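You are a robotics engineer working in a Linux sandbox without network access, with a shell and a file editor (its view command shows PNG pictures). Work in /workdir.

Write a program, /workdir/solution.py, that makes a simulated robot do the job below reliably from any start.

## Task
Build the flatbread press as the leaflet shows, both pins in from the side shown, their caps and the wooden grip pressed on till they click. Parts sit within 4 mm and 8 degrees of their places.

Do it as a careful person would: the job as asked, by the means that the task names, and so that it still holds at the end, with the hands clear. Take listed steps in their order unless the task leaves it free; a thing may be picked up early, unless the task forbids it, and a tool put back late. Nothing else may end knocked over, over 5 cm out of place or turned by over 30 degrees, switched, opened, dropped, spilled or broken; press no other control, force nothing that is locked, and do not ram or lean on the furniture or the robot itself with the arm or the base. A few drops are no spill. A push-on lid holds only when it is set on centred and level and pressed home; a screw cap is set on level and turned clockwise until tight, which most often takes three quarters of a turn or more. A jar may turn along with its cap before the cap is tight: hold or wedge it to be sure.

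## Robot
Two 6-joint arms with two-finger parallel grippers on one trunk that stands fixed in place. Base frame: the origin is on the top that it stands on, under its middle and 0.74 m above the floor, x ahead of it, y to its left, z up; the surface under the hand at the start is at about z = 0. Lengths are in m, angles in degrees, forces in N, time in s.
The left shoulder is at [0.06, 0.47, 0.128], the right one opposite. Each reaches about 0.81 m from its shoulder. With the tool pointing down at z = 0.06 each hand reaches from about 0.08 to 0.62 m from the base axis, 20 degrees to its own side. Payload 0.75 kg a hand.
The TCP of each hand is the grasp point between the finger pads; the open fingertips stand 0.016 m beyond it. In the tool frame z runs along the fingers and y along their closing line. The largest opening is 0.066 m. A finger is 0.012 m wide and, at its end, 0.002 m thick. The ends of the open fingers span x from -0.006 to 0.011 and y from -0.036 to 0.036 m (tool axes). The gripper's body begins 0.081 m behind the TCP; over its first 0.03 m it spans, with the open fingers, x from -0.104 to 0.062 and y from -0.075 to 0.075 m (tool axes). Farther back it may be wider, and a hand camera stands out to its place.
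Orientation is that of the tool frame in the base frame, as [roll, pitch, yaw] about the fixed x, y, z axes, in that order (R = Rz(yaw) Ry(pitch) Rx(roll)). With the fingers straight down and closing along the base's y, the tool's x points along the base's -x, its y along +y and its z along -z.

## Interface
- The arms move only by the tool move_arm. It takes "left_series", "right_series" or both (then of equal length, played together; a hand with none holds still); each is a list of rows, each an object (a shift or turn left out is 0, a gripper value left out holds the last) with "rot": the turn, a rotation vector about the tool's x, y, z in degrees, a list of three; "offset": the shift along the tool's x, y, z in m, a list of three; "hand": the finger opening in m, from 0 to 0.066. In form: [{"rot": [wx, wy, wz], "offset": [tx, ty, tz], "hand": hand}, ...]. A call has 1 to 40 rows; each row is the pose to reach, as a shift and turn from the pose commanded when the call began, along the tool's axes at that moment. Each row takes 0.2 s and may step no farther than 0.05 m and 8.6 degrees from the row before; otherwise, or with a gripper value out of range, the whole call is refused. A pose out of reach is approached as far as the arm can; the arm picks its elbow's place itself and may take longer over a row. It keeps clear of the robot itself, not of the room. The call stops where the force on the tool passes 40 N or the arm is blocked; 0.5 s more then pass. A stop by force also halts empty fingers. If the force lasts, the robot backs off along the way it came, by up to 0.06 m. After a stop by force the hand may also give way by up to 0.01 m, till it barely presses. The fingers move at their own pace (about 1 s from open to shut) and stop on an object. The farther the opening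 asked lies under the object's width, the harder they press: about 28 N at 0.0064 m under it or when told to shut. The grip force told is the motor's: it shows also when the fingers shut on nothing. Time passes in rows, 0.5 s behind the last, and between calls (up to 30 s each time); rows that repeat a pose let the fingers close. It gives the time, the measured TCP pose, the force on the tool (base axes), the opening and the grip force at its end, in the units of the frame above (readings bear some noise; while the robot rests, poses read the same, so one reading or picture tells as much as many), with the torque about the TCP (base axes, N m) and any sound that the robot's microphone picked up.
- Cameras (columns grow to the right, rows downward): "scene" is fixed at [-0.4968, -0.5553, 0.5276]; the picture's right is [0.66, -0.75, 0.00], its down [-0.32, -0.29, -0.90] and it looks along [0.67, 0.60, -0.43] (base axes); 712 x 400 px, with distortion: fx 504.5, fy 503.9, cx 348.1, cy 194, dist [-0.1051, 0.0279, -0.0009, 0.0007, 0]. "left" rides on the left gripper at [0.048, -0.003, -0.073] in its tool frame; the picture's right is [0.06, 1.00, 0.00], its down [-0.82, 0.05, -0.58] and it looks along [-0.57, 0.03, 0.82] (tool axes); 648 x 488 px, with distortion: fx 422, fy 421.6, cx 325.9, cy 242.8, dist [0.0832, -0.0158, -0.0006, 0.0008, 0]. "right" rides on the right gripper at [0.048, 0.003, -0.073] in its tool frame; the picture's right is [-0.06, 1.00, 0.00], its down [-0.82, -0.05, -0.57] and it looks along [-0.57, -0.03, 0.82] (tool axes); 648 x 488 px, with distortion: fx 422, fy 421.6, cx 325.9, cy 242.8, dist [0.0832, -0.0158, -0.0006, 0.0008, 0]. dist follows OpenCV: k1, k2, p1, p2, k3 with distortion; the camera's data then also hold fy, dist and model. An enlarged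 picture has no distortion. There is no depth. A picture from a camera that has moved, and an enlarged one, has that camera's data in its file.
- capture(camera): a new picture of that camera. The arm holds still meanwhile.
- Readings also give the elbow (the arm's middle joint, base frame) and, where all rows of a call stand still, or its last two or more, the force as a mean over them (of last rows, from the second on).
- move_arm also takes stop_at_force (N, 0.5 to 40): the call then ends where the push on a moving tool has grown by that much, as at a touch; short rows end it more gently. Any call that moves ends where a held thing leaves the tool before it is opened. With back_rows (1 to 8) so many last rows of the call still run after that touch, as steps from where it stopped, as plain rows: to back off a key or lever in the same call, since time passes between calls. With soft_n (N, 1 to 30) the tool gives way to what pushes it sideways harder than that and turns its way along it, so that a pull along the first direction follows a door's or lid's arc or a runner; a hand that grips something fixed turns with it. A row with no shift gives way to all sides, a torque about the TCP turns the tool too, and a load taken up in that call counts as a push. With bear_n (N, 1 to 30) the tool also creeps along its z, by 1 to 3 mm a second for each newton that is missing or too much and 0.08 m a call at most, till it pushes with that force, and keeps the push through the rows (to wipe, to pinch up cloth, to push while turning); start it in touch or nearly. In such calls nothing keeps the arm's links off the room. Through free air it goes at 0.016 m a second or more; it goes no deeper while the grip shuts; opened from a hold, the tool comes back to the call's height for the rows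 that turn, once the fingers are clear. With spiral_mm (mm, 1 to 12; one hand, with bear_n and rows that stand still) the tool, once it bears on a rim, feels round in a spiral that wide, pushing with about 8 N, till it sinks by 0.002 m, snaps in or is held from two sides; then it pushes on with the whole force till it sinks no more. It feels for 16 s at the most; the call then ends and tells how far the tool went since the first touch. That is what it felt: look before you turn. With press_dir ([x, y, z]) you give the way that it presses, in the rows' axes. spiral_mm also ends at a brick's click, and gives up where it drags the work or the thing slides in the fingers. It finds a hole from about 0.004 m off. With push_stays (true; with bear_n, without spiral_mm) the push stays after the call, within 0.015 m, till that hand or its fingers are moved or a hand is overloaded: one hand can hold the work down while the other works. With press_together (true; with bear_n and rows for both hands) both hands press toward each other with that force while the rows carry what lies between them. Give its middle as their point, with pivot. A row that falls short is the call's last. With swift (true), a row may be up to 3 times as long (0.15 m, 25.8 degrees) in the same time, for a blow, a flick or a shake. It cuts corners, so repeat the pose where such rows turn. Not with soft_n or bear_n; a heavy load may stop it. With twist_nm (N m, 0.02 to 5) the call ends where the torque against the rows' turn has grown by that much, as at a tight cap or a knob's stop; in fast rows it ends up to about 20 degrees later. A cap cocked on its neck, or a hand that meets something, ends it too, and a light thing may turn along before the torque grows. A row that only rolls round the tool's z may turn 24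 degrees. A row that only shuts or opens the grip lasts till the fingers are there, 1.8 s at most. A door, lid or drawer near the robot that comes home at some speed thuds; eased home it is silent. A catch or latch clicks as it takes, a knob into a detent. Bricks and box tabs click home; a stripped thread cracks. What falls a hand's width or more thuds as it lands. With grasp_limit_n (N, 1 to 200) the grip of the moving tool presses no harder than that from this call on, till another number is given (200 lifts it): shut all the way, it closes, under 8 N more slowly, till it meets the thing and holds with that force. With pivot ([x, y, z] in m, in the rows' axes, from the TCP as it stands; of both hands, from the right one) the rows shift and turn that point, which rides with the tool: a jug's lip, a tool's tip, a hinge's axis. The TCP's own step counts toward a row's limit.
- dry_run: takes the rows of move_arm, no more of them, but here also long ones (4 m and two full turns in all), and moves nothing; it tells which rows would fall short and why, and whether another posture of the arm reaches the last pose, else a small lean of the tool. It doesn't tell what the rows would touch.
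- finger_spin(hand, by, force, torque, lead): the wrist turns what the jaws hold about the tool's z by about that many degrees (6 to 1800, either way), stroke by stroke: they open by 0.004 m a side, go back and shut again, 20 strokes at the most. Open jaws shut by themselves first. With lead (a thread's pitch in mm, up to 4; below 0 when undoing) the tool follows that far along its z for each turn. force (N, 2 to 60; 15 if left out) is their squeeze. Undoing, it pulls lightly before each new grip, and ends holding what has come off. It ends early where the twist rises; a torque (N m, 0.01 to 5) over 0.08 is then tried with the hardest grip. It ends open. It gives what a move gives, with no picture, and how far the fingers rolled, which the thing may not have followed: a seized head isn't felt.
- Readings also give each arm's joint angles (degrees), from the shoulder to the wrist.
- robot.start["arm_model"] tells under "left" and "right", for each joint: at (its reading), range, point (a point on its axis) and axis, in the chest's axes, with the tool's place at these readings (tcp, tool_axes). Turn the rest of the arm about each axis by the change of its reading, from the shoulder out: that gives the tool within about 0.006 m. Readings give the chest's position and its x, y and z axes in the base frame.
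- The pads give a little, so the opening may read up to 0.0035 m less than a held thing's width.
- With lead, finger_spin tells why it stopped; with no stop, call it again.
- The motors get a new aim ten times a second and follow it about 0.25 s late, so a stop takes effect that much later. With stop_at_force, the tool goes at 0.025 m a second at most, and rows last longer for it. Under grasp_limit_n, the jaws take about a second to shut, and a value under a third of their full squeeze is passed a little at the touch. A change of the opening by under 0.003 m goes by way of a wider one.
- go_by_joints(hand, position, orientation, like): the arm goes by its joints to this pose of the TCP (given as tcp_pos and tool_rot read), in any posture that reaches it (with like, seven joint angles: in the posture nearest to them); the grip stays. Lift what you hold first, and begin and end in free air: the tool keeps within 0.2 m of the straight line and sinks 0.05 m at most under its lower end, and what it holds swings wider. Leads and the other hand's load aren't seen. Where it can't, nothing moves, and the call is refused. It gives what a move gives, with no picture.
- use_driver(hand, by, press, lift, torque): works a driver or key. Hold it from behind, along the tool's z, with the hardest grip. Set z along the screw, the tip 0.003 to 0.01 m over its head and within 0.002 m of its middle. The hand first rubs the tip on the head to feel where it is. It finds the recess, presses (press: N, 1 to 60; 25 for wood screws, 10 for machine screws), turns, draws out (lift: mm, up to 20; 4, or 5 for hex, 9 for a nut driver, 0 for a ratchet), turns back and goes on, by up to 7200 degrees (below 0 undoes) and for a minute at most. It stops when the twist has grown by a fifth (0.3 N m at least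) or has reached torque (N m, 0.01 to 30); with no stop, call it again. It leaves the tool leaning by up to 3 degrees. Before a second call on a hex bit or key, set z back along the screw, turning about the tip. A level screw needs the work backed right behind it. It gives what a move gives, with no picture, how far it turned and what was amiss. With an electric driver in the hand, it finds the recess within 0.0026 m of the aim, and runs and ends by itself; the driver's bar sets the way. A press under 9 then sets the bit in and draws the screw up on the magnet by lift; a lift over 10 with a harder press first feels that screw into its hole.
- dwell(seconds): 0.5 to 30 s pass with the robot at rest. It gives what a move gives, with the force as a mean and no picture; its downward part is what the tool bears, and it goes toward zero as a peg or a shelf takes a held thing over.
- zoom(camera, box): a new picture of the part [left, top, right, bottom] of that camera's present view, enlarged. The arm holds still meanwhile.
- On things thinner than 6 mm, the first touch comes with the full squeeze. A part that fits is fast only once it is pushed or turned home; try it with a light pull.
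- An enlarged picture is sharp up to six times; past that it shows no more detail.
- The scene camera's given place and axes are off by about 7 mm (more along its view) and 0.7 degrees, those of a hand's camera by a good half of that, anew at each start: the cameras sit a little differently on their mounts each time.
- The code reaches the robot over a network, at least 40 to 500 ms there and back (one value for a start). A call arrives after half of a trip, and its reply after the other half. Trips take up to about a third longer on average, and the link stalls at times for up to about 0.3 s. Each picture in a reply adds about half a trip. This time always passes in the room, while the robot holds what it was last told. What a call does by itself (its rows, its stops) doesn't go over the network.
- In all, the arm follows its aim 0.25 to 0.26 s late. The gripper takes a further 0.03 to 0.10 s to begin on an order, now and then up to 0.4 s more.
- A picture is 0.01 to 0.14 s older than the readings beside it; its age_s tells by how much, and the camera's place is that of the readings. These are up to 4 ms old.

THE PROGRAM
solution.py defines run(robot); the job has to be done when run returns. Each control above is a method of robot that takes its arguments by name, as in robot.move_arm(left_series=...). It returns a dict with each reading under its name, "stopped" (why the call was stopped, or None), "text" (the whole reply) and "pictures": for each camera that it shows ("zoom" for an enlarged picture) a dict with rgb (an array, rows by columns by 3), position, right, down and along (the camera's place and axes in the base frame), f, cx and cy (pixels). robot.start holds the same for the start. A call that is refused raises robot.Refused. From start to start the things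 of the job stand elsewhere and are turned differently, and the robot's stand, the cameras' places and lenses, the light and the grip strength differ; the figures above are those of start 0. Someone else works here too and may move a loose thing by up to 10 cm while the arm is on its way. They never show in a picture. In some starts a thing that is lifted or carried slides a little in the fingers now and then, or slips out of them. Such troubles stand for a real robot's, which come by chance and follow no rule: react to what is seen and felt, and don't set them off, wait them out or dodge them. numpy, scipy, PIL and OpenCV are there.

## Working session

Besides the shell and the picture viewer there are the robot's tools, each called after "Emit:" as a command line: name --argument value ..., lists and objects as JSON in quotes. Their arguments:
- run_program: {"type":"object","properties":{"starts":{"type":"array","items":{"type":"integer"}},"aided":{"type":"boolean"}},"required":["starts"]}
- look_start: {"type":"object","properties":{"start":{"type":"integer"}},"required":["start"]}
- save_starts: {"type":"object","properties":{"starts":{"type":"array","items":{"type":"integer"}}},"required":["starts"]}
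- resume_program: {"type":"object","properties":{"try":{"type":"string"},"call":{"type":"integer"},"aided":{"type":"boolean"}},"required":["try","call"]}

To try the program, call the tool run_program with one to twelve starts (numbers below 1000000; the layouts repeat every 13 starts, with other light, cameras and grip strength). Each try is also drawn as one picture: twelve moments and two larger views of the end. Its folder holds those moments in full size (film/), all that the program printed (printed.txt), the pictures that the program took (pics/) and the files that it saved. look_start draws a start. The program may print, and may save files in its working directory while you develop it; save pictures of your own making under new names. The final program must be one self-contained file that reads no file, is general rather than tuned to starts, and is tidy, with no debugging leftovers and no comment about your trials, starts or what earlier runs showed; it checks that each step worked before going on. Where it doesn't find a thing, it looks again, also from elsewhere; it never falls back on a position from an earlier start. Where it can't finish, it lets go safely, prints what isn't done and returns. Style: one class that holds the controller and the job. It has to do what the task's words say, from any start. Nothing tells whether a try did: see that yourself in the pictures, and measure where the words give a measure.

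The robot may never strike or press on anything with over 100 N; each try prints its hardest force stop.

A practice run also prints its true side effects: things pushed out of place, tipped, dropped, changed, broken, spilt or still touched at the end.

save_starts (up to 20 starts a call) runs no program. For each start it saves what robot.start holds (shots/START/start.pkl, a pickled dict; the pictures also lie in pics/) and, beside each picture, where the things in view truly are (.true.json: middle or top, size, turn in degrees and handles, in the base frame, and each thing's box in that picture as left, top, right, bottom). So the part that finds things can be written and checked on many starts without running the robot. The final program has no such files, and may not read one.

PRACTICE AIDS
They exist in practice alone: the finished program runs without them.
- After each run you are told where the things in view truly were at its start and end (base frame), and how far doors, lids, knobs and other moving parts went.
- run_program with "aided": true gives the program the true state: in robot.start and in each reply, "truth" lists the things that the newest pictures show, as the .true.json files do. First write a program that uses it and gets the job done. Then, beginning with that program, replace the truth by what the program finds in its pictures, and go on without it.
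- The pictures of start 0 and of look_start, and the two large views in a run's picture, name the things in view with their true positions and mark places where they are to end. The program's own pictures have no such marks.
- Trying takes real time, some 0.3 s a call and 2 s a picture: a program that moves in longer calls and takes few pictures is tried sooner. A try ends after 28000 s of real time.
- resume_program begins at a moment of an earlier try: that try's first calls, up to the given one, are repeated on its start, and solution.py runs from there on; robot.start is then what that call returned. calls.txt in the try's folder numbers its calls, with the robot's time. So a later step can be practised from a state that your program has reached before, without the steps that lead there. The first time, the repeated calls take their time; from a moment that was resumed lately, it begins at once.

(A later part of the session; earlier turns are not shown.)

```bash
cd /workdir && cat src/i_steps*
```

```text
    # ------------------------------------------------------------ mounting

    def seat(self, name, short=0):
        """Where a part belongs on its mate as that was last seen, or so many mm short of that."""
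        return self.places[MATES[name][0]] @ MATES[name][1] @ short_of(name, short)

    def miss(self, name, place):
        """How far the nose of a part at this place is off its seat: in mm along the part's axes, and along its way in."""
        nose = np.array(handling(name).nose) * MM
        error = (apply(inv(self.seat(name)) @ place, nose) - nose) / MM
        return error, -error @ handling(name).axis

    def pick(self, arm, name):
        """Lifts a part with a grasp that also suits its seat; one that lies awkwardly is first laid down elsewhere."""
        suited = grasps_of(name)
        seated = self.ways(name, self.places["base"][None], suited)[0].max(1)
        if seated.max() <= 4:
            raise RuntimeError(f"the press stands where the {name} can't be mounted")
        others, wanted = handling(name).others, min(10, seated.max())
        for _ in range(6):
            self.inspect(arm, name)
            self.set_fingers(arm, kind(name).width + SPARE)
            best = direct = self.best_grasp(arm, name, suited, seated)
            if direct.margin < wanted:
                best = max(direct, self.best_grasp(arm, name, others, np.full(len(others), 22)), key=lambda option: option.margin)
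            if not best.margin:
                raise RuntimeError(f"the {name} lies where it can't be taken")
            if self.take(arm, name, best.grasp):
                arm.hold, place = arm.hold @ best.spin, self.places.pop(name) @ best.spin
                self.strayed.pop(name, None)
                if name in self.mounted:
                    self.mounted.remove(name)
                    self.askew = False
                elif best is direct:
                    self.homes.setdefault(name, place)
                self.rise(arm, 45, 10)
                self.check_load(arm)
                if best is direct:
                    return
                self.put_down(arm)
                wanted = 4
        raise RuntimeError(f"the {name} can't be picked up")

    def attend(self, helper, arm, roll):
        """Sets the idle hand's camera where it will see the other hand's load go in; gives that hand, or None."""
        name, how = arm.load, handling(arm.load)
        places = np.array([self.seat(name, short) @ roll for short in (0, how.mouth, how.mouth + 24)])
        postures = self.solve(arm, places @ inv(arm.hold))[0]
        limbs = [limb for joints in postures for limb in self.limbs(arm, joints, arm.width)]
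        focus = apply(places[1], np.array(how.nose) * MM)

        def sees(joints):
            eye = (self.tool(helper, joints) @ helper.mount)[:3, 3]
            screens = [(self.stand, EYE)] + [limb for limb in limbs if limb[0] is not kind(name).form]
            return (self.clearance(helper, joints, OPEN, partner=limbs)[0] > 22
                    and not any(hidden(form, apply(inv(T), eye), apply(inv(T), [focus]), 2 * MM)[0] for form, T in screens))

        headings = yaw_of(places[0] @ inv(arm.hold)) + np.array((90, 60, 40, -90, -60, -40))
        if any(self.face(helper, focus, distance, (headings, 12), sees) for distance in (0.17, 0.25)):
            self.watch(helper, focus, 150)
            return helper
        return None

    def look(self, arm, helper, span=85):
        """Looks where the load meets its mate, and tells how far it is off its seat."""
        name, how = arm.load, handling(arm.load)
        self.check_load(arm)
        self.watch(arm, apply(self.seat(name, min(how.mouth, 35)), np.array(how.nose) * MM), span, helper,
                   [mate for mate in self.mounted if mate == MATES[name][0]])
        return self.miss(name, self.tool(arm) @ arm.hold)

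    def nudge(self, arm, short, point):
        """One fine step that brings a point of the load (mm) to where it is when the load is so far short of its seat."""
        point = np.array(point) * MM
        self.inch(arm, apply(arm.hold, point), apply(self.seat(arm.load, short), point))
        return self.miss(arm.load, self.tool(arm) @ arm.hold)

    def centre(self, arm, helper, short, sight):
        """Corrects till the pictures show the nose within sight of its line, about so far short of its seat."""
        looked, (error, _) = True, self.look(arm, helper)
        for attempt in range(16):
            if (np.abs(error) * (1 - np.abs(handling(arm.load).axis)) < np.multiply(sight, 1 + attempt / 30)).all():
                if looked:
                    return True
                looked, (error, _) = True, self.look(arm, helper)
            else:
                looked, (error, _) = False, self.nudge(arm, short + 0.5 - attempt / 12, handling(arm.load).nose)
        return False

    def line_up(self, arm, helper, roll):
        """Turns the load true, well before its mate, and then brings its nose up to the mouth."""
        name, how = arm.load, handling(arm.load)
        for attempt in range(5):
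            self.settle(arm, self.seat(name, how.mouth + 14) @ roll @ inv(arm.hold), 2, apply(arm.hold, np.array(how.nose) * MM))
            self.look(arm, helper, 125)
            distance, angle = apart(self.seat(name, how.mouth + 14) @ roll @ shift(*how.nose), self.tool(arm) @ arm.hold @ shift(*how.nose))
            if distance < 4 and angle < 1.2 + 0.3 * attempt:
                break
        for short in (10, 7, 5, 3.5):
            self.nudge(arm, how.mouth + short, how.nose)
        return self.centre(arm, helper, how.mouth + 2.8, how.sight)

    def slide_in(self, arm, helper):
        """Leads the lined-up load in by small steps; tells whether it got far enough."""
        how, stalls = handling(arm.load), 0
        seen = self.miss(arm.load, self.tool(arm) @ arm.hold)[1]
        self.nudge(arm, how.mouth - 2, how.nose)
        for _ in range(24):
            short = self.look(arm, helper)[1]
            stalls, seen = stalls + 1 if short > min(seen - 1.5, how.mouth - 0.7) else 0, short
            if short < (how.enough if stalls else how.stop + 1) or self.snapped:
                return True
            if stalls > 2:
                break
            for _ in range(1 if stalls else 2):
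                aim = max(short - 3.7, how.stop)
                short = self.nudge(arm, aim, how.nose if short > how.mouth - 1 else how.tail)[1]
                if short > aim + 1.2 or short < how.stop + 1:
                    break
        return False

    def back_out(self, arm):
        """Draws the load back along its way in, till it is clear of its mate."""
        how = handling(arm.load)
        for short in np.arange(self.miss(arm.load, self.tool(arm) @ arm.hold)[1] + 4, how.mouth + 12, 5):
            self.nudge(arm, short, how.tail)

    def brace(self, arm, pin):
        """Sets the fingertips behind a pin's head, and pushes it in if it is far out; gives the point of the hand that bears on it."""
        def hand(k, short):
            return inv(arm.bias) @ self.seat(pin, short) @ BRACES[k][1]

        short = self.miss(pin, self.places[pin])[1]
        joints, free = self.solve(arm, np.array([hand(k, back) for back in (0, short + 25) for k in range(len(BRACES))]))
        room = np.minimum(2 * free, self.clearance(arm, joints, NARROW, 12, (pin,))).reshape(2, -1).min(0)
        k = np.argmax(np.minimum(room, 22) - 0.3 * np.arange(len(BRACES)))
        if room[k] < 5:
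            raise RuntimeError(f"the {pin} can't be backed")
        tip = BRACES[k][0]
        self.travel(arm, joints[len(BRACES) + k], NARROW)
        self.settle(arm, hand(k, short + 14), 2, tip)
        if self.other(arm).load:
            self.look(self.other(arm), arm, 110)
        else:
            self.watch(arm, self.places[pin][:3, 3], 110, None, [pin])
        short = self.miss(pin, self.places[pin])[1]
        for back in np.arange(1, short + 11, 3)[::-1]:
            self.inch(arm, tip, apply(hand(k, back + 1), tip))
        return tip

    def push_in(self, pin):
        """Pushes a pin in that stands too far out for its cap."""
        arm = self.worker(pin)
        self.brace(arm, pin)
        self.glide(arm, pose(self.seat(pin)[:3, 0] * -0.02) @ self.tool(arm))
        self.watch(arm, self.places[pin][:3, 3], 110, None, [pin])
        self.park(arm)

    def press(self, arm, forces, backer=None, tip=None):
        """Pushes the load home, against the other hand if one is given, harder step by step till it is heard to snap on."""
        way = self.seat(arm.load)[:3, 0]
        pushers = [(arm, arm.hold[:3, 3], way)] + ([(backer, tip, -way)] if backer else [])
        lines = [apply(self.tool(hand), point) for hand, point, _ in pushers]
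        for rise in np.diff(forces, prepend=0):
            aims = []
            for (hand, point, push), line_ in zip(pushers, lines):
                drift = apply(self.tool(hand), point) - line_
                righted = solve_joints(hand.chain, pose(way * (way @ drift) - drift) @ forward(hand.chain, hand.aim)[0], hand.aim)[0]
                aims.append((hand, (righted + self.lean(hand, hand.joints, rise * push, point))[None]))
            if self.snapped or not self.send(aims, 2, rest=1):
                break
        self.relax(*[hand for hand, _, _ in pushers])
        if backer:
            self.glide(backer, pose(way * 0.02) @ self.tool(backer))

    def swing(self):
        """How many mm the lever's free end lies beside the middle of the low fork."""
        return apply(inv(self.places["base"]) @ self.places["lever"], (2 * FORK * MM, 0, 0))[1] / MM

    def straighten(self, arm, helper):
        """Swings the lever to the middle of the press, by the grip that the hand holds."""
        for _ in range(8):
            self.look(arm, helper)
            if abs(self.swing()) < 0.6:
                break
            point = arm.hold[:3, 3]
            self.inch(arm, point, apply(self.tool(arm), point) - self.places["base"][:3, 1] * 1.2 * self.swing() * MM)
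        self.relax(arm)

    def insert(self, arm, helper, roll):
        """Lines the load up and leads it in, backing out for a new try where it sticks."""
        name = arm.load
        self.reach(arm, self.seat(name, handling(name).mouth + 24) @ roll @ inv(arm.hold))
        for attempt in range(4):
            if self.line_up(arm, helper, roll) and self.slide_in(arm, helper):
                return
            between_cheeks = "pin" in name and 33 < self.miss(name, self.tool(arm) @ arm.hold)[1] < 46
            self.back_out(arm)
            if between_cheeks and attempt:
                self.askew = True
                break
        raise RuntimeError(f"the {name} doesn't go in")

    def mount(self, name):
        """Brings one part to its seat, leaves it there, and checks it."""
        arm, how, mate = self.worker(name), handling(name), MATES[name][0]
        idle, laid, self.snapped = self.other(arm), name in ("plate", "lever"), False
        arm.bias = idle.bias = EYE
        if "cap" in name and self.miss(mate, self.places[mate])[1] > 5:
            self.push_in(mate)
        self.pick(arm, name)
        margins = self.ways(name, self.places["base"][None], [inv(arm.hold)])[0, 0]
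        roll = turn("x", how.rolls[np.argmax(np.minimum(margins, 24) - np.abs(how.rolls) / 8)])
        helper = self.attend(idle, arm, roll)
        self.insert(arm, helper, roll)
        if laid:
            self.centre(arm, helper, how.stop, (0.8, 1.2, 9))
            self.nudge(arm, 0, how.nose)
            self.centre(arm, helper, 0, (0.55, 1.5, 9))
        elif "cap" in name:
            self.relax(arm)
            self.press(arm, (3, 6, 8, 10, 12, 14, 16, 18), idle, self.brace(idle, mate))
        elif name == "grip":
            self.press(arm, (1, 2, 3, 4, 5, 6, 8, 10, 12))
            if self.snapped:
                self.straighten(arm, helper)
        self.check_load(arm)
        if not (laid or "pin" in name or self.snapped):
            raise RuntimeError(f"the {name} doesn't snap on")
        self.release(arm)
        self.mounted.append(name)
        self.judge(self.watch(arm, apply(self.seat(name), np.array(how.tail) * MM), 110, helper, [name]))
        self.askew = bool(laid and (np.abs(self.miss(name, self.places[name])[0]) > np.array((1, 3, 2)) + 0.15 * self.mishaps).any())
        self.park(arm)
        self.park(idle)
        if self.askew:
            raise RuntimeError(f"the {name}'s hole isn't in line with the fork's")

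    # ------------------------------------------------------------ checking and setting right

    def judge(self, counts):
        """Strikes the last part off the mounted ones if pictures show that it is gone; it holds all the earlier ones in."""
        name = self.mounted[-1]
        hits, total = counts[name]
        if total > 15 and hits < 0.3 * total:
            self.strayed[name], self.askew = self.places.pop(self.mounted.pop())[:3, 3] * (1, 1, 0), False
            raise RuntimeError(f"the {name} isn't in its seat")

    def review(self):
        """Looks at the press anew from end to end."""
        arm = self.worker("plate")
        self.inspect(arm, "base")
        arm.bias = self.other(arm).bias = EYE
        for end, names in ((-FORK, ("high cap", "high pin", "lever")), (FORK + 15, ("grip", "low cap", "low pin", "lever", "plate"))):
            names, focus = [name for name in names if name in self.mounted], apply(self.places["base"], (end * MM, 0, 0.05))
            if names and self.face(arm, focus, 0.2, (yaw_of(self.places["base"]) + np.array((0, 180)), -25)):
                counts = self.watch(arm, focus, 150, None, names)
                if self.mounted[-1] in names:
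                    self.judge(counts)
        self.park(arm)

    def finish(self):
        """Checks the whole press, and swings its lever back to the middle if it has shifted."""
        arm, grasps = self.worker("grip"), grasps_of("grip")
        for _ in range(3):
            self.review()
            if abs(self.swing()) < 2:
                return
            if self.take(arm, "grip", grasps[self.access(arm, "grip", grasps, self.places["grip"]).argmax()]):
                self.mounted.remove("grip")
                self.snapped = True
                self.straighten(arm, None)
                self.release(arm)
                self.mounted.append("grip")
            self.park(arm)

    def let_go(self):
        """Frees both hands without harm to the parts, and parks them."""
        for arm in sorted(self.arms, key=lambda arm: bool(arm.load)):
            self.check_load(arm)
            name = arm.load
            if name == "base" or name and self.snapped:
                self.release(arm)
                self.mounted += [name] * (name != "base")
            elif name:
                if norm(self.miss(name, self.tool(arm) @ arm.hold)[0]) < handling(name).mouth + 8:
                    self.back_out(arm)
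                self.put_down(arm)
            elif self.clearance(arm, arm.joints)[0] < 15:
                self.glide(arm, self.tool(arm) @ BACK)
            self.park(arm)

    def work(self):
        """Does all that is left of the job."""
        if self.table is None:
            self.calibrate()
            self.survey()
        self.find_parts()
        if self.mishaps:
            self.review()
        self.set_base()
        for name in PARTS[len(self.mounted) + 1 - self.askew:]:
            self.mount(name)
        self.finish()

    def tries(self, *steps):
        """Takes some steps, and tells whether they went without a mishap."""
        try:
            for step in steps:
                step()
        except (RuntimeError, np.linalg.LinAlgError, self.robot.Refused) as trouble:
            print(f"Trouble: {trouble}.")
            self.mishaps += 1
            return False
        return True

    def build(self):
        """Does the whole job; after a mishap it frees the hands, looks at everything anew and goes on from there."""
        if self.tries(self.work) or any(self.tries(self.let_go, self.work) for _ in range(10)):
            print("The press is built.")
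        else:
            any(self.tries(self.let_go) for _ in range(3))
            print("Not done:", ", ".join(PARTS[len(self.mounted) + 1:]) or "the last check")
```

```bash
cd /workdir && cat src/d_vision*; cat dev/load.py
```

```text
# ---------------------------------------------------------------- pictures

TABLE_GRID = np.mgrid[-40:70, -50:50, 0:1].reshape(3, 110, 100).transpose(1, 2, 0) * 0.01


def camera_pose(picture):
    u, _, vt = np.linalg.svd(np.c_[picture["right"], picture["down"], picture["along"]])
    return pose(picture["position"], u @ vt)


def make_view(picture, rig, mount, **more):
    """A picture with its lens, and its camera's place on the rig (a hand or the room) that carries it."""
    image = cv2.GaussianBlur(picture["rgb"].astype(np.float32), (0, 0), 0.8)
    return Bag(rig=rig, mount=mount, image=image, size=image.shape[1::-1],
               focal=np.array([picture["f"], picture.get("fy", picture["f"])]),
               centre=np.array([picture["cx"], picture["cy"]]), dist=np.array(picture.get("dist", np.zeros(5)), float), **more)


def tones(rgb):
    """Lightness, redness and blueness on a scale on which shadows count for little."""
    return np.log(rgb + 20) @ np.array([[25, 130, 0], [25, -130, -130], [25, 0, 130]], np.float32)


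def project(view, points):
    """Pixels of points given in the camera's frame."""
    flat = np.clip(points[..., :2] / np.maximum(points[..., 2:], 1e-3), -1.3, 1.3)
    x, y = flat[..., 0], flat[..., 1]
    k1, k2, p1, p2, k3 = view.dist
    r2 = x * x + y * y
    gain = 1 + r2 * (k1 + r2 * (k2 + r2 * k3))
    bent = np.stack([x * gain + 2 * p1 * x * y + p2 * (r2 + 2 * x * x),
                     y * gain + 2 * p2 * x * y + p1 * (r2 + 2 * y * y)], -1)
    return bent * view.focal + view.centre


def onto_level(view, camera, pixels, height):
    """Where the rays through the pixels meet a level plane, and how far that is from the camera."""
    flat = cv2.undistortPoints(((np.reshape(pixels, (-1, 2)) - view.centre) / view.focal)[:, None], np.eye(3), view.dist)[:, 0]
    rays = np.c_[flat, np.ones(len(flat))] @ camera[:3, :3].T
    depth = (camera[2, 3] - height) / np.maximum(-rays[:, 2], 0.05)
    return camera[:3, 3] + rays * depth[:, None], depth


def inside(view, pixels, margin=3):
    return ((pixels > margin) & (pixels < np.array(view.size) - 1 - margin)).all(-1)


def sample(image, pixels):
    pixels = np.asarray(pixels, np.float32)
    return cv2.remap(image, pixels[..., 0], pixels[..., 1], cv2.INTER_LINEAR, borderMode=cv2.BORDER_REPLICATE)


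def outline(form, view, placed, others=(), most=260):
    """The shape's edge points that the camera sees; poses are in the camera's frame."""
    eye = inv(placed)[:3, 3]
    ray = unit(eye - form.core)
    face1, face2 = (form.n1 * ray).sum(1), (form.n2 * ray).sum(1)
    border = face1 * face2 <= 0
    index = np.flatnonzero((border | (form.sharp & (np.minimum(face1, face2) > 0.12))) & (form.trust > 0))
    shown = inside(view, project(view, apply(placed, form.core[index])))
    share = form.trust[index] @ shown / max(form.trust[index].sum(), 1)
    index = index[shown]
    index = index[(np.arange(len(index)) * 0.618034) % 1 < 1.5 * most / max(len(index), 1)]
    middle = unit(form.n1[index] + form.n2[index])
    side = unit(np.cross(form.tangent[index], ray[index]))
    side *= np.where((side * middle).sum(1) < 0, -1, 1)[:, None]
    points = form.core[index] + form.rounding[index, None] * np.where(border[index, None], side, middle)
    seen = ~hidden(form, eye, points + 0.2 * MM * middle, 0.1 * MM, form.owner[index])
    facing = form.trust[index] @ seen
    for other, where, margin in others:
        seen &= ~hidden(other, inv(where)[:3, 3], apply(inv(where) @ placed, points), margin)
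    index, points, side = index[seen], points[seen], side[seen]
    pixels = project(view, apply(placed, points))
    normal = unit(project(view, apply(placed, points + 1e-4 * form.tangent[index])) - pixels)[:, ::-1] * (1, -1)
    return Bag(points=points, pixels=pixels, normal=normal, trust=form.trust[index] * np.where(border[index], 1.0, 0.4),
               share=share * form.trust[index].sum() / max(facing, 1))


def outlines(view, poses):
    """The name, outline and pixels per mm of each body in a view; a body with a margin only hides others."""
    camera = inv(poses[view.rig] @ view.mount)
    for body in view.bodies:
        name, form, margin = body
        if margin is None:
            others = [(b[1], camera @ poses[b[0]], b[2] or 0.3 * MM) for b in view.bodies if b is not body]
            edge = outline(form, view, camera @ poses[name], others)
            if len(edge.points) > 5:
                yield name, edge, view.focal[0] * MM / np.median(apply(camera @ poses[name], edge.points)[:, 2])


def find_edges(view, edge, reach):
    """The three best steps of colour across each edge point: their offsets in pixels and their strengths."""
    offsets = np.arange(-reach - 3, reach + 4)
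    along = edge.normal[:, ::-1] * (1, -1)
    across = edge.pixels[:, None] + offsets[:, None] * edge.normal[:, None]
    profile = sum(sample(view.image, across + k * along[:, None]) for k in (-3, -1.5, 0, 1.5, 3)) / 5
    shade = tones(profile)
    step = norm(shade[:, 2:] - shade[:, :-2], axis=2) * inside(view, across[:, 1:-1], 0)
    here = step[:, 2:-2]
    strength = np.where((here >= step[:, 1:-3]) & (here > step[:, 3:-1]), here, 0)
    best = np.argsort(-strength, axis=1)[:, :3]
    strength = np.take_along_axis(strength, best, 1)
    worth = np.clip((strength - 2.5) / 9, 0, 1) * (strength / np.maximum(strength[:, :1], 1e-6)) ** 0.75
    window = best[..., None] + np.arange(5)
    rise = ((profile[:, 2:] - profile[:, :-2]) ** 2).sum(2)[np.arange(len(across))[:, None, None], window] ** 1.5 + 1e-6
    return (rise * offsets[1 + window]).sum(2) / rise.sum(2), worth


def fit_poses(poses, views, ties, reaches):
    """Moves the named poses till the edges of each view's bodies lie on those in its picture.

    A view's bodies are (pose name, shape, margin).
    ties: (name, parent name or None, expected pose in the parent, spread).
    reaches: how far to look for an edge in each round, in mm.
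    Gives the poses, and for each rig and body its counts of matched and of all edge points.
    """
    poses, column = dict(poses), {name: 6 * k for k, name in enumerate(poses)}
    for reach_mm in reaches:
        groups = []
        for view in views:
            for name, edge, scale in outlines(view, poses):
                reach = int(np.clip(reach_mm * scale, 3, 70))
                groups.append((view, name, edge, scale, reach, *find_edges(view, edge, reach)))
        for narrow in (0.6, 0.4, 0.25, 0.17):
            H, g = np.zeros((6 * len(poses),) * 2), np.zeros(6 * len(poses))
            counts = {pair: np.zeros(2) for pair in product(poses, poses)}
            for view, name, edge, scale, reach, offsets, worth in groups:
                placed = inv(poses[view.rig] @ view.mount) @ poses[name]
                points = apply(placed, edge.points)
                miss = offsets - ((project(view, points) - edge.pixels) * edge.normal).sum(1)[:, None]
                noise = np.hypot(0.4, 0.12 * scale)
                weight = worth / (1 + (miss / max(narrow * reach, 1.5 * noise)) ** 2) ** 2
                pick = np.arange(len(miss)), weight.argmax(1)
                counts[view.rig, name] += edge.trust @ ((worth[pick] > 0.15) & (np.abs(miss[pick]) < 3 * noise)), edge.trust.sum()
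                weight = weight[pick] * edge.trust * min(1, 60 / len(miss)) / noise ** 2
                pull = np.c_[edge.normal, -(edge.normal * points[:, :2]).sum(1) / points[:, 2]] * view.focal[0] / points[:, 2:]
                J = np.zeros((len(miss), len(g)))
                for key, frame, sign in ((name, placed, 1), (view.rig, inv(view.mount), -1)):
                    local = pull @ frame[:3, :3]
                    J[:, column[key]:column[key] + 6] += sign * np.c_[local, np.cross(apply(inv(frame), points), local)]
                H += J.T @ (J * weight[:, None])
                g += J.T @ (weight * miss[pick])
            for name, parent, expected, sigma in ties:
                relative = inv(poses[parent]) @ poses[name] if parent else poses[name]
                J = np.zeros((6, len(g)))
                J[:, column[name]:column[name] + 6] = np.eye(6)
                if parent:
                    J[:, column[parent]:column[parent] + 6] = -adjoint(inv(relative))
                error = inv(expected) @ relative
                J[:3] = error[:3, :3] @ J[:3]
                H += J.T @ (J / sigma[:, None] ** 2)
                g -= J.T @ (to_twist(error) / sigma ** 2)
            step = np.linalg.solve(H, g)
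            poses = {name: T @ from_twist(step[column[name]:column[name] + 6]) for name, T in poses.items()}
    return Bag(poses=poses, counts=counts)


def match(fit, view, *names):
    """The share of the bodies' edge points that lie on edges of a view's picture."""
    hits, total = sum(fit.counts[view.rig, name] for name in names)
    return hits / max(total, 8)


def edge_maps(view, shrink):
    """For eight directions, how clearly an edge runs near each pixel of the shrunk picture."""
    small = tones(cv2.resize(view.image, None, fx=1 / shrink, fy=1 / shrink, interpolation=cv2.INTER_AREA))
    gx, gy = (cv2.Sobel(small, cv2.CV_32F, *order, scale=0.25) for order in ((1, 0), (0, 1)))
    maps = []
    for angle in np.arange(8) * np.pi / 8:
        across = norm(gx * np.cos(angle) + gy * np.sin(angle), axis=2)
        along = norm(gy * np.cos(angle) - gx * np.sin(angle), axis=2)
        clear = np.sqrt(np.clip((across - 1.5 * along - 3) / 50, 0, 1)).astype(np.float32)
        maps.append(cv2.GaussianBlur(cv2.dilate(clear, np.ones((3, 3))), (0, 0), 1.0))
    return np.array(maps)


def direction_bins(normal):
    return np.round(np.arctan2(normal[..., 1], normal[..., 0]) * 8 / np.pi).astype(int) % 8


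def best_slide(maps, shrink, edges, radius):
    """The shift in pixels, up to the radius, that lays outlines best on the picture's edges, and its score."""
    r = int(radius / shrink) + 1
    padded = np.pad(maps, ((0, 0), (r, r + 1), (r, r + 1)))
    total = np.zeros((2 * r + 1, 2 * r + 1), np.float32)
    for edge in edges:
        for k, (u, v), trust in zip(direction_bins(edge.normal), (edge.pixels / shrink).astype(int), edge.trust):
            total += trust * padded[k, v:v + 2 * r + 1, u:u + 2 * r + 1]
    v, u = np.unravel_index(total.argmax(), total.shape)
    return np.array([u - r, v - r]) * shrink, total.max() / max(sum(edge.trust.sum() for edge in edges), 8)


def best_shift(view, poses, names, radius):
    """The shift across the line of sight, up to a radius in mm, that lays some bodies best on a picture's edges."""
    seen = [(edge, scale) for name, edge, scale in outlines(view, poses) if name in names]
    if not seen:
        return np.zeros(3)
    scale = max(seen, key=lambda entry: entry[0].trust.sum())[1]
    shrink = max(1, 0.6 * scale)
    slide = best_slide(edge_maps(view, shrink), shrink, [edge for edge, _ in seen], radius * scale)[0]
    return (poses[view.rig] @ view.mount)[:3, :2] @ slide / scale * MM


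def free_pixels(view):
    """The picture's pixels that the hand's own fingers leave free."""
    rows, columns = np.mgrid[2:view.size[1]:4, 2:view.size[0]:4]
    rays = np.c_[(np.c_[columns.ravel(), rows.ravel()] - view.centre) / view.focal, np.ones(rows.size)]
    covered = hidden(finger_shape(round(view.width)), view.mount[:3, 3], apply(view.mount, rays), 2 * MM)
    return cv2.resize(covered.reshape(rows.shape).astype(np.uint8), view.size) == 0


def against_table(view):
    """The picture's tones less those of the table, which is the yellowest wide surface in it."""
    shade = tones(view.image)
    free = shade[free_pixels(view)][::7]
    return shade - np.median(free[np.abs(free[:, 2] - np.percentile(free[:, 2], 25)) < 3], 0)


def patches(view, camera, part):
    """Where on the table the patches lie that have a part's colour and about its size, largest first."""
    shade = against_table(view)
    mask = ((shade > part.colour[0]) & (shade < part.colour[1])).all(2) & free_pixels(view)
    _, _, stats, centres = cv2.connectedComponentsWithStats(cv2.morphologyEx(mask.astype(np.uint8), cv2.MORPH_OPEN, np.ones((4, 4))))
    if len(stats) == 1:
        return []
    spots, depth = onto_level(view, camera, centres[1:], part.rests[0][2, 3] + part.middle[2] * MM)
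    area = stats[1:, cv2.CC_STAT_AREA] * (depth / view.focal[0] / MM) ** 2
    return [spots[k] for k in np.argsort(-area) if part.area[0] < area[k] < part.area[1] and depth[k] < 0.55][:5]


def end_on(form, placed):
    """How squarely one end of a cap or grip faces the camera, from 0 to 1; its pose is in the camera's frame."""
    eye = inv(placed)[:3, 3]
    return (abs(eye[0]) - form.skin[:, 0].max()) / norm(eye)


def bore_ahead(view, form, placed):
    """Whether a cap's or grip's dark bore is at the end where its pose has it."""
    end, angles = np.sign(inv(placed)[0, 3]) * form.skin[:, 0].max(), np.arange(16) * np.pi / 8
    rings = [[(end, r * np.cos(a), r * np.sin(a)) for a in angles] for r in (2 * MM, 7.5 * MM)]
    inner, outer = np.median(tones(sample(view.image, project(view, apply(placed, rings))))[..., 0], 1)
    return (outer - inner > 4) == (end > 0)


def leaflet_place(bare):
    """The leaflet's pose: where its footprint best fills a bay in the map of bare table."""
    cells, best = np.mgrid[-25:26, -25:26, 0:1].reshape(3, 51, 51).transpose(1, 2, 0) * 10, (-np.inf, None)
    for yaw in range(0, 360, 2):
        back, aside, _ = apply(turn("z", -yaw), cells).transpose(2, 0, 1)
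        outside = np.maximum(np.abs(back - 70) - 70, np.abs(aside) - 210)
        border = (outside > 3) & (outside < 25) & (back < 120)
        kernel = np.where(outside < -3, -4, border * np.where(np.abs(aside) > 210, 2, 1))
        score = cv2.filter2D(bare, -1, kernel.astype(np.float32), borderType=cv2.BORDER_CONSTANT)
        if score.max() > best[0]:
            best = score.max(), on_table(*TABLE_GRID.reshape(-1, 3)[score.argmax(), :2], yaw)
    return best[1]


def bare_table(view, camera):
    """Which cells of the table's grid a view shows to be bare."""
    shade = against_table(view)
    plain = (np.abs(shade[..., 1:]) < (12, 7)).all(2) & (shade[..., 0] > -45) & free_pixels(view)
    points = apply(inv(camera), TABLE_GRID)
    pixels = project(view, points)
    shown = inside(view, pixels) & (points[..., 2] > 0.05) & (norm(points, axis=2) < 0.6)
    return sample(cv2.erode(plain.astype(np.float32), np.ones((5, 5))), pixels) * shown
import glob
exec(compile(''.join(open(f).read() for f in sorted(glob.glob('/workdir/src/*.py'))),'all','exec'))
exec(open('/workdir/dev/dbg.py').read())
cv2.setNumThreads(1)
class Rec:
    """Counts calls and keeps the last truth."""
    def __init__(s,robot,n=0):
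        s.r=robot; s.start=robot.start; s.n=n; s.Refused=robot.Refused; s.truth=robot.start.get('truth'); s.last=robot.start; s.t=0; s.all_truth={}
    def __getattr__(s,name):
        def call(**kw):
            r=getattr(s.r,name)(**kw); s.n+=1
            if r.get('pictures'):
                s.truth=r.get('truth')
                for t in s.truth or []:
                    two=t['name'] in('hinge pin','pin cap')
                    s.all_truth[t['name'],tuple(np.round(np.array(t['centre'])*50)) if two else 0]=t
            if 't' in r: s.t=r['t']; s.last=r
            if r.get('stopped'): print('   #%d stopped: %s'%(s.n,r['stopped']))
            for l in r['text'].split('\n'):
                if any(w in l.lower() for w in('sound','heard','click','thud','out of reach')): print('   #%d %s %s'%(s.n,name,l[:150]))
            return r
        return call
class Dev(PressBuilder):
    """Saves overlays and checkpoints."""
    quiet=False
    def snap(s,im,tag):
        os.makedirs('ov',exist_ok=True); cv2.putText(im,'#%d %s'%(s.robot.n,tag),(5,18),0,0.55,(255,255,0),2); cv2.imwrite('ov/%04d_%s.jpg'%(s.robot.n,tag.split()[0]),im[...,::-1],[1,92])
    def dump(s,tag,*args):
        import gzip
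        os.makedirs('ov',exist_ok=True); pickle.dump(args,gzip.open('ov/%04d_%s.pkl.gz'%(s.robot.n,tag),'wb',1))
    def shoot(s,arm,*a):
        v=super().shoot(arm,*a); told=s.__dict__.setdefault('told',[])
        for t in (s.robot.truth or []) if not s.floor else []:
            k={'press base':'base','press plate':'plate','press lever':'lever','hinge pin':'pin','pin cap':'cap','wooden grip':'grip'}.get(t['name'])
            if not k: continue
            mid={'base':(0,0,33),'plate':(15.4,0,13),'lever':(112.4,0,0),'pin':(27,0,0)}.get(k,(0,0,0)); c=np.array(t['centre'])
            mine=[T for n,T in s.places.items() if n.split()[-1]==k]+[s.tool(a)@a.hold for a in s.arms if a.load and a.load.split()[-1]==k]
            d=min([norm(apply(T,np.array(mid)*MM)-c) for T in mine]+[1])
            if d>0.012 and not any(k==k2 and norm(c-c2)<0.005 for k2,c2 in told): told.append((k,c)); s.log('TRUTH',k,'off %.0f'%(d/MM),{x:y for x,y in t.items() if x not in('name','box')})
        return v
    def hunt(s,view,name,*a,**k):
        f=super().hunt(view,name,*a,**k); s.last_find=f.match if f else 0
        if f and s.table is not None and s.floor==0: s.snap(draw(view,{view.rig:EYE,name:f.seen}),'%s %.2f %.2f'%(name.replace(' ','_'),f.match,f.share))
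        return f
    def fit_scene(s,poses,views,ties,needed):
        try: fit=super().fit_scene(poses,views,ties,needed)
        except RuntimeError:
            s.dump('scene',poses,views,ties,needed)
            s.snap(np.hstack([cv2.resize(draw(v,poses),(648,488)) for v in views]),'lost'); raise
        s.last_match=' | '.join(' '.join('%.2f(%d)'%(match(fit,v,*g),sum(fit.counts[v.rig,n][1] for n in g)) for g in needed) for v in views)
        s.snap(np.hstack([cv2.resize(draw(v,fit.poses),(648,488)) for v in views]),'watch '+s.last_match)
        return fit
    def log(s,*a): print('#%d'%s.robot.n,*a,flush=True)
    def look(s,arm,helper,span=85):
        e,short=super().look(arm,helper,span); a=Rotation.from_matrix((inv(s.seat(arm.load))@s.tool(arm)@arm.hold)[:3,:3]).as_euler('xyz',degrees=True)
        s.log('   look',e.round(1),a.round(1),s.last_match); return e,short
    def drag(s,strokes):
        s.log('drag',fmt(s.places['base']),[(k[0],k[1]*n,k[2]*n) for k,n in ((k,len(list(g))) for k,g in groupby(strokes))]); r=super().drag(strokes); s.log(' ->',r,fmt(s.places['base'])); return r
    def take(s,arm,name,chosen):
        r=super().take(arm,name,chosen); s.log('take',arm.hand,name,r,'%.1f'%arm.width,'m=%.2f'%s.last_find,fmt(arm.hold) if r else ''); return r
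    def back_out(s,arm): s.log('BACK OUT',arm.load); super().back_out(arm)
    def press(s,arm,*a):
        s.log('press',s.miss(arm.load,s.tool(arm)@arm.hold)[0].round(1)); super().press(arm,*a)
    def mount(s,name):
        s.log('== mount',name,'t=%.0f cpu=%.0f'%(s.robot.t,time.process_time())); s.save(name.replace(' ','_')+'_%d'%s.robot.n); super().mount(name); s.state()
    def judge(s,counts):
        s.log('judge',*['%s %.2f(%d) %s'%(n,counts[n][0]/max(1,counts[n][1]),counts[n][1],s.miss(n,s.places[n])[0].round(1)) for n in s.mounted[-2:]],'swing %.1f'%s.swing() if 'lever' in s.mounted else ''); super().judge(counts)
    def put_down(s,arm): n=arm.load; s.log('PUT DOWN',n); super().put_down(arm); s.log(' at',fmt(s.places[n]))
    def leeway(s,arm,hand):
        n=s.robot.n; r=super().leeway(arm,hand)
        if s.robot.n>n: print(' lw',r,end='')
        return r
    def push_in(s,pin): s.log('PUSH IN',pin); super().push_in(pin)
    def best_grasp(s,arm,name,*a):
        r=super().best_grasp(arm,name,*a); s.log('grasp',name,fmt(s.places[name]),r.margin and fmt(r.grasp),'margin %.0f'%r.margin); return r
    def let_go(s):
        import traceback; s.log('LET GO',[a.load for a in s.arms]); super().let_go()
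    def review(s): s.log('review'); super().review()
    def search(s,name):
        known=name in s.places
        if not known: s.log('SEARCH',name,s.strayed.get(name))
        super().search(name)
        if not known: s.log(' found',name,fmt(s.places[name]))
    def find_parts(s):
        first=s.floor; super().find_parts()
        if first: s.log(*['%s %s'%(n,fmt(T)) for n,T in s.places.items()]); s.save('survey')
    def gauge_joints(s,sights):
        r=super().gauge_joints(sights); s.log('gauge',len(sights),r.round(1)); return r
    def survey(s):
        s.log('survey t=%.0f cpu=%.0f'%(s.robot.t,time.process_time())); super().survey()
    def sites(s,low):
        r=super().sites(low); s.log('sites',len(r[0]),r[1],'cpu=%.0f'%time.process_time()); return r
    def set_base(s): super().set_base(); s.save('site' if not s.mishaps else 'site_%d'%s.robot.n)
    def inspect(s,arm,name):
        T=s.places[name]; super().inspect(arm,name); d=apart(T,s.places[name])
        if d[0]>4: s.log('inspect',name,'moved %.0f mm %.0f deg'%d)
    def attend(s,*a):
        r=super().attend(*a)
        if r is None: s.log('NO HELPER')
        return r
    def build(s):
        import resource
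        super().build(); s.log('end t=%.0f cpu=%.0f rss=%d'%(s.robot.t,time.process_time(),resource.getrusage(0).ru_maxrss/1024))
    def state(s):
        s.log('state','base',fmt(s.places['base']),*['%s %s'%(n,fmt(inv(s.places['base']@SEATS[n]@shift(*handling(n).nose))@s.places[n]@shift(*handling(n).nose))) for n in s.mounted[-2:]])
    def true(s,name):
        c=[(apart(Q,s.places[name])[0],k,Q) for k,(n,Q) in enumerate(true_poses(s.robot.truth)) if n==name.split()[-1]]
        return min(c)[2] if c else EYE*np.nan
    def truth_of(s,arm,target,nose):
        ts=true_poses(s.robot.truth); B=[T for k,T in ts if k=='base']; want=s.tool(arm)@arm.hold
        P=sorted([T for k,T in ts if k==arm.load.split()[-1]],key=lambda T:apart(T,want)[0])
        return 'true '+fmt(inv(B[0]@target@nose)@P[0]@nose) if B and P else ''
    def report(s,tag):
        out=[]
        for n,T in s.places.items():
            c=[(apart(Q,T),Q) for k,Q in s.truths() if k==n.split()[-1]]
            if c: d,Q=min(c,key=lambda x:x[0][0]); out.append('%s %.0f/%.0f'%(n,*d))
        print('#%d t=%.0f %s:'%(s.robot.n,s.robot.t,tag),', '.join(out))
    def truths(s): return true_poses(s.robot.all_truth.values())
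    def save(s,tag):
        d={k:v for k,v in s.__dict__.items() if k not in('robot','views')}
        pickle.dump((s.robot.n,{k:v for k,v in s.robot.start.items()},d),open('ck_%s.pkl'%tag,'wb'))
def resume(robot,path,cls=Dev):
    n,start,d=pickle.load(open('/workdir/runs/'+path,'rb')); r=Rec(robot,n); r.start=start
    b=cls.__new__(cls); b.__dict__.update(d); b.robot=r; b.views=[]
    for a in b.arms: a.__dict__.setdefault('bias',EYE); a.__dict__.setdefault('drag',None)
    [b.__dict__.setdefault(k,v) for k,v in dict(strayed={},mishaps=0,askew=False).items()]
    return b
def show(b,arm,target,tag='',match=None):
    nose=shift(*handling(arm.load).nose); e=inv(target@nose)@b.held(arm)@nose
    print('  #%d %s'%(b.robot.n,tag),fmt(e),'F',(inv(b.places['base']@target)[:3,:3]@arm.force).round(1),('hold '+fmt(arm.hold)+' base '+fmt(b.places['base'])+' '+' '.join('%.2f'%v for v in match.values() if v)) if match else '')
    return e
class Drop(Dev):
    """Lets parts go on their way, to practise the recovery."""
    def __init__(s,robot,plan):
        super().__init__(robot); s.plan=dict(plan); s.carrying=False; s.said=[]
    def insert(s,*a):
        s.carrying=True
        try: super().insert(*a)
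        finally: s.carrying=False
    def line_up(s,*a): s.carrying=False; return super().line_up(*a)
    def follow(s,arm,path,pace=30,rest=0):
        if s.carrying and arm.load in s.plan and len(path)>10:
            k=max(1,int(s.plan.pop(arm.load)*len(path))); super().follow(arm,path[:k],pace,0)
            s.log('DROP',arm.load,fmt(s.tool(arm)@arm.hold)); s.set_fingers(arm,arm.width+10); s.set_fingers(arm,0); return False
        return super().follow(arm,path,pace,rest)
    def let_go(s):
        s.save('letgo_%d'%s.robot.n); super().let_go()
    def tries(s,*steps):
        try:
            for step in steps: step()
        except (RuntimeError,np.linalg.LinAlgError,s.robot.Refused) as t:
            s.log('Trouble:',t); s.mishaps+=1; s.said.append(str(t))
            if s.said[-2:]==[str(t)]*2: s.log('GIVE UP'); return True
            return False
        return True
```

```bash
cd /workdir && ls runs/045_start67 | head -50; grep -v "   look" runs/045_start67/printed.txt | cut -c1-260 | tail -90
```

```text
calls.txt
ck_high_pin_443.pkl
ck_high_pin_492.pkl
ck_letgo_120.pkl
ck_letgo_372.pkl
ck_letgo_480.pkl
ck_letgo_588.pkl
ck_letgo_667.pkl
ck_lever_348.pkl
ck_lever_392.pkl
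ck_lever_611.pkl
ck_low_cap_284.pkl
ck_low_pin_209.pkl
ck_plate_146.pkl
ck_plate_93.pkl
ck_site.pkl
ck_site_146.pkl
ck_site_392.pkl
ck_site_492.pkl
ck_site_611.pkl
ck_survey.pkl
film
film.png
ov
pics
printed.txt
solution.py
.
.
.
.
.
.
.
.
.
.
.
.
.
.
.
.
.
.
.
.
.
.
.
.
.
.
.
.
.
.
.
.
.
.
.
.
.
.
.
.
.
.
.
.
.
.
.
.
.
.
.
.
.
.
.
.
.
.
.
.
.
.
.
.
.
.
.
.
.
.
.
.
.
.
.
.
.
.
.
.
.
.
.
.
.
.
.
.
.
```

```bash
cd /workdir && cat /tmp/ed.py; cat dev/ck.py; cat dev/dbg.py; cat dev/make.py; ls dev old | head -120
```

```text
def sub(path, old, new, count=1):
    s=open(path).read()
    assert s.count(old)>=1, (path, old[:60])
    assert count!=1 or s.count(old)==1, ('many', path, old[:60])
    open(path,'w').write(s.replace(old,new))
def cut(path, first, last, new):
    s=open(path).read()
    a=s.index(first); b=s.index(last,a) if last else len(s)
    open(path,'w').write(s[:a]+new+s[b:])
G,P,A,V,M,L,H,S,I=['/workdir/src/'+n+'.py' for n in 'a_geom b_parts c_arm d_vision e_move f_look g_hold h_site i_steps'.split()]
exec(open('/workdir/dev/load.py').read())
class Fake:
    def __init__(s,st={}): s.start=st; s.Refused=Exception
def ck(run,tag='site',cls=Dev):
    return resume(Fake(),'%s/ck_%s.pkl'%(run,tag),cls)
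def cam_of(run,n):
    f=sorted(glob.glob('/workdir/runs/%s/pics/%03d_*.json'%(run,n)))[0]; return camera_pose(json.load(open(f)))
from PIL import Image
def pictures(run):
    """call number -> json file"""
    calls=[l.split() for l in open('/workdir/runs/%s/calls.txt'%run)]
    pc=[int(c[0]) for c in calls if len(c)>3 and c[3] in('zoom','capture')]
    fs=sorted(glob.glob('/workdir/runs/%s/pics/*.json'%run),key=lambda f:int(os.path.basename(f).split('_')[0]))
    fs=[f for f in fs if not os.path.basename(f).startswith('000_')]
    return dict(zip(pc,fs))
def view_of(b,f,hand=None,width=66):
    p=json.load(open(f)); p['rgb']=np.array(Image.open(f[:-4]+'png').convert('RGB'))
    hand=hand or ('left' if 'left' in f else 'right'); a=b.arms[hand=='right']
    told=inv(a.chain.tool)@camera_pose(b.robot.start['pictures'][hand])
    T=camera_pose(p)@inv(told); j=solve_joints(a.chain,T,first_guess(a.chain,T))[0]
    return make_view(p,hand,a.mount,arm=a,joints=j,width=width)
import pickle,json,time,sys,os
np.set_printoptions(suppress=True,linewidth=200,precision=3)
def draw(view,poses,up=1):
    im=cv2.resize((255*(np.clip(view.image,0,255)/255)**0.75).astype(np.uint8),None,fx=up,fy=up,interpolation=cv2.INTER_CUBIC)
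    cam=inv(poses[view.rig]@view.mount); cols=[(0,255,0),(255,0,255),(0,255,255),(255,255,0),(255,128,0)]; k=0
    for body in view.bodies:
        n,f,m=body
        if m is not None: continue
        e=outline(f,view,cam@poses[n],[(b[1],cam@poses[b[0]],b[2] or 0.0003) for b in view.bodies if b is not body],most=400)
        for p in e.pixels:
            cv2.circle(im,tuple(int(round(c*16)) for c in (p+0.5)*up-0.5),12,cols[k%5],-1,cv2.LINE_AA,4)
        k+=1
    return im
def sheet(ims,cols,path='/tmp/m.png',w=None):
    if w: ims=[cv2.resize(i,(w,int(i.shape[0]*w/i.shape[1])),interpolation=cv2.INTER_AREA) for i in ims]
    h=max(i.shape[0] for i in ims); w=max(i.shape[1] for i in ims)
    W=np.zeros((h*((len(ims)+cols-1)//cols),w*cols,3),np.uint8)
    for k,i in enumerate(ims): W[k//cols*h:k//cols*h+i.shape[0],k%cols*w:k%cols*w+i.shape[1]]=i
    cv2.imwrite(path,W[...,::-1])
def true_poses(things):
    out=[]
    for t in things or []:
        k={'press base':'base','press plate':'plate','press lever':'lever','hinge pin':'pin','pin cap':'cap','wooden grip':'grip','leaflet':'leaflet'}.get(t['name'])
        if not k: continue
        c=np.array(t['centre']); T=on_table(c[0],c[1],t['yaw']+(-90 if k in('cap','grip') else 90),c[2])
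        out.append((k,T@{'base':shift(0,0,-33),'plate':shift(-15.4,0,-13),'lever':shift(-112.4),'pin':shift(-27),'leaflet':shift(-96,0,-133)}.get(k,EYE)))
    return out
def fmt(T):
    e=Rotation.from_matrix(T[:3,:3]).as_euler('xyz',degrees=True); return '[%.1f %.1f %.1f | %.1f %.1f %.1f]'%(*T[:3,3]*1000,*e)
"""Assembles solution.py from src/ and reports names that are defined but never used."""
import glob,ast,collections,sys
text=''.join(open(f).read() for f in sorted(glob.glob('/workdir/src/*.py')))+'\n\ndef run(robot):\n    PressBuilder(robot).build()\n'
open(sys.argv[1] if len(sys.argv)>1 else '/workdir/solution.py','w').write(text)
tree=ast.parse(text); used=collections.Counter(); defined=set()
for n in ast.walk(tree):
    if isinstance(n,ast.Name) and isinstance(n.ctx,ast.Load): used[n.id]+=1
    if isinstance(n,ast.Attribute) and isinstance(n.ctx,ast.Load): used[n.attr]+=1
    if isinstance(n,ast.FunctionDef): defined.add(n.name)
    if isinstance(n,ast.Name) and isinstance(n.ctx,ast.Store): defined.add(n.id)
    if isinstance(n,ast.Attribute) and isinstance(n.ctx,ast.Store): defined.add(n.attr)
    if isinstance(n,ast.alias): defined.add(n.asname or n.name)
    if isinstance(n,ast.arg): defined.add(n.arg)
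    if isinstance(n,ast.Call) and getattr(n.func,'id','')=='Bag': defined|={k.arg for k in n.keywords if k.arg}
print('unused:',sorted(d for d in defined if not used[d]))
import builtins
print('undefined:',sorted({n.id for n in ast.walk(tree) if isinstance(n,ast.Name)}-defined-set(dir(builtins))-{'PressBuilder'}))
for f in ast.walk(tree):
    if isinstance(f,ast.FunctionDef):
        st={n.id for n in ast.walk(f) if isinstance(n,ast.Name) and isinstance(n.ctx,ast.Store)}|{a.arg for a in f.args.args}
        ld={n.id for n in ast.walk(f) if isinstance(n,ast.Name) and isinstance(n.ctx,ast.Load)}
        if st-ld-{'_','self'}: print('  unused in',f.name,st-ld-{'_','self'})
print(len(text.split('\n')),'lines; longest',max(map(len,text.split('\n'))))
dev:
__pycache__
a_dead.py
a_model.py
a_room.py
a_steps.py
a_true.py
basic.py
ck.py
dbg.py
dims.py
f_base.py
f_fing.py
f_rest.py
load.py
make.py
measure.py
mont.py
offline.py
p1_geom.py
p2_arm.py
p3_vision.py
p4_parts.py
par.py
replay029.py
worlds.pkl
worlds.py

old:
p1_geom.py
p2_arm.py
p3_vision.py
p4_parts.py
par.py
solution_044.py
src_032
src_041
src_044
v1
```

```bash
cd /workdir && grep -v "   look" runs/045_start67/printed.txt | grep -v '^\.$' | cut -c1-260 | tail -75
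```

```text
#146 == mount plate t=357 cpu=120
 lw 24#152 grasp plate [114.9 -278.3 -2.2 | 0.3 -0.1 -8.6] [12.5 0.0 29.0 | 180.0 0.0 180.0] margin 22
#162 take right plate True 16.0 m=0.99 [12.3 0.2 28.6 | -179.4 0.0 -179.7]
#207 judge plate 0.97(373) [ 0.2 -0.5  0.6] 
#209 state base [256.0 -12.3 -1.9 | -0.1 -0.7 110.9] plate [0.2 -0.5 0.6 | -0.3 -0.3 -0.1]
#209 == mount low pin t=447 cpu=126
 lw 24#215 grasp low pin [247.2 352.0 16.8 | -0.0 0.1 -90.8] [-1.3 0.0 9.8 | 180.0 10.0 180.0] margin 22
#226 take left low pin True 18.5 m=0.80 [1.1 0.0 9.7 | -179.2 -10.0 179.6]
#282 judge plate 0.89(238) [0.3 0.6 0.3] low pin 0.89(268) [-3.4 -0.5  0.3] 
#284 state base [253.2 -11.3 -4.2 | 0.2 -1.1 110.8] plate [0.3 0.6 0.3 | -0.1 -0.2 1.0] low pin [-3.4 -0.5 0.3 | 0.0 -1.1 -0.4]
#284 == mount low cap t=544 cpu=134
#287 grasp low cap [327.8 -178.1 8.0 | 0.1 0.1 110.3] [-2.1 0.0 11.5 | 180.0 25.0 180.0] margin 22
#296 take right low cap True 18.8 m=0.97 [3.7 -0.0 12.1 | 179.1 -25.2 -179.1]
#338 press [-6.  -0.4 -1. ]
   #340 move_arm heard: snap
#346 judge low pin 0.94(60) [-0.9  0.3 -0.8] low cap 0.97(179) [ 1.3 -0.1 -0.3] 
#348 state base [256.1 -13.6 -1.2 | 0.4 0.1 110.6] low pin [-0.9 0.3 -0.8 | -0.0 0.1 -0.1] low cap [2.2 -0.4 -1.0 | 0.4 -0.1 -0.1]
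#348 == mount lever t=649 cpu=141
#352 grasp lever [244.7 154.8 7.4 | -0.0 0.1 -173.2] [100.5 0.0 13.5 | 180.0 0.0 -0.0] margin 22
#362 take left lever True 15.6 m=1.00 [-100.0 0.2 12.6 | -179.2 -0.1 -0.1]
   #364 stopped: stopped in row 1 (left hand): the held thing left the tool; the commanded pose is now the measured one
#368 TRUTH lever off 46 {'centre': [0.125, 0.158, 0.008], 'size': [0.016, 0.016, 0.246], 'yaw': 44.0, 'tilt': 90, 'foot_top_z': [0.0, 0.016]}
#372 Trouble: the lever slipped out of the fingers
#372 LET GO [None, None]
#374 SEARCH lever [0.252 0.    0.   ]
#387  found lever [250.6 181.6 53.9 | 0.1 0.1 -173.3]
#387 review
#391 judge low pin 0.78(106) [-0.3  0.4 -0.5] low cap 0.91(169) [ 1.1 -0.3 -0.1] 
#392 == mount lever t=752 cpu=153
#394 inspect lever moved 48 mm 0 deg
#395 grasp lever [244.1 165.5 9.3 | 0.0 0.1 -173.2] [100.5 0.0 13.5 | 180.0 0.0 -0.0] margin 22
#405 take left lever True 15.4 m=0.92 [-100.4 -0.3 13.2 | -179.1 -0.2 0.1]
#441 judge low cap 0.00(0) [-0.  0. -0.] lever 0.87(163) [ 0.5  0.3 -0.2] swing -0.6
#443 state base [255.3 -12.0 -1.1 | -0.4 0.2 111.0] low cap [-0.0 0.0 0.0 | 0.0 0.0 -0.0] lever [0.5 0.3 -0.2 | -0.1 0.0 -0.2]
#443 == mount high pin t=828 cpu=161
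 lw -2 lw -2 lw 4 lw 4 lw 10 lw 10 lw 14 lw 14 lw -2 lw 18#459 grasp high pin [185.3 349.9 16.2 | -0.0 0.5 -91.5] [0.5 0.0 8.8 | 180.0 -15.0 180.0] margin 22
#473 take left high pin True 18.7 m=0.82 [-2.6 0.0 7.4 | 179.5 14.3 179.7]
#478 DROP high pin [263.0 223.0 75.2 | 6.8 -6.8 -111.8]
#480 Trouble: the high pin slipped out of the fingers
#480 LET GO [None, None]
#482 SEARCH high pin [0.264 0.222 0.   ]
#485 TRUTH pin off 110 {'centre': [0.243, 0.184, 0.008], 'size': [0.02, 0.02, 0.07], 'yaw': -163.0, 'tilt': 96, 'foot_top_z': [-0.007, 0.023]}
#485  found high pin [261.1 205.5 10.3 | -0.4 7.3 -115.1]
#485 review
#489 judge low cap 0.00(0) [-0.  0. -0.] lever 0.83(98) [ 0.4  0.3 -0. ] swing -2.4
#491 judge low cap 0.92(168) [ 1.7 -0.2 -0.2] lever 0.87(176) [ 1.2 -0.7 -0. ] swing 0.3
#492 == mount high pin t=909 cpu=175
#495 grasp high pin [259.1 205.7 11.0 | 0.1 7.8 -114.5] [-1.3 0.0 9.8 | 180.0 10.0 180.0] margin 22
#503 take left high pin True 18.5 m=0.96 [0.2 -0.0 9.3 | -179.0 -9.5 180.0]
#538 BACK OUT high pin
#583 BACK OUT high pin
#588 Trouble: the high pin doesn't go in
#588 LET GO ['high pin', None]
#589 PUT DOWN high pin
   #594 move_arm left hand out of reach, approached as far as the arm can: row 2 (row 2: the arm would meet the robot's body; short by 0.003 m and 0.0 degrees)
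   #596 move_arm left hand out of reach, approached as far as the arm can: row 1 (row 1: the arm would meet the robot's body; short by 0.013 m and 1.0 degrees)
   #598 move_arm left hand out of reach, approached as far as the arm can: row 1 (row 1: the arm would meet the robot's body; short by 0.013 m and 1.0 degrees)
#601  at [181.0 348.8 40.6 | 0.5 -0.6 -91.6]
#604 review
#606 TRUTH pin off 21 {'centre': [0.178, 0.329, 0.021], 'size': [0.02, 0.02, 0.07], 'yaw': 27.0, 'tilt': 70, 'foot_top_z': [-0.004, 0.046]}
#608 judge low cap 0.00(0) [-0. -0.  0.] lever 0.92(80) [ 0.4  0.2 -0.1] swing -0.3
#610 judge low cap 0.93(170) [ 1.7  0.1 -0.2] lever 0.88(176) [1.3 0.5 0. ] swing 0.1
#611 == mount lever t=1080 cpu=193
#614 SEARCH lever [0.251 0.001 0.   ]
#616 TRUTH lever off 1000 {'centre': [0.244, 0.007, 0.054], 'size': [0.016, 0.016, 0.246], 'yaw': 26.0, 'tilt': 90, 'foot_top_z': [0.046, 0.062]}
#620  found lever [379.0 -299.5 7.5 | -0.1 0.2 110.1]
#622 SEARCH lever [ 0.341 -0.196  0.   ]
#667 Trouble: the lever is not found
#667 LET GO [None, None]
#669 SEARCH lever [ 0.341 -0.196  0.   ]
#711 Trouble: the lever is not found
#711 GIVE UP
The press is built.
#711 end t=1343 cpu=250 rss=197
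```

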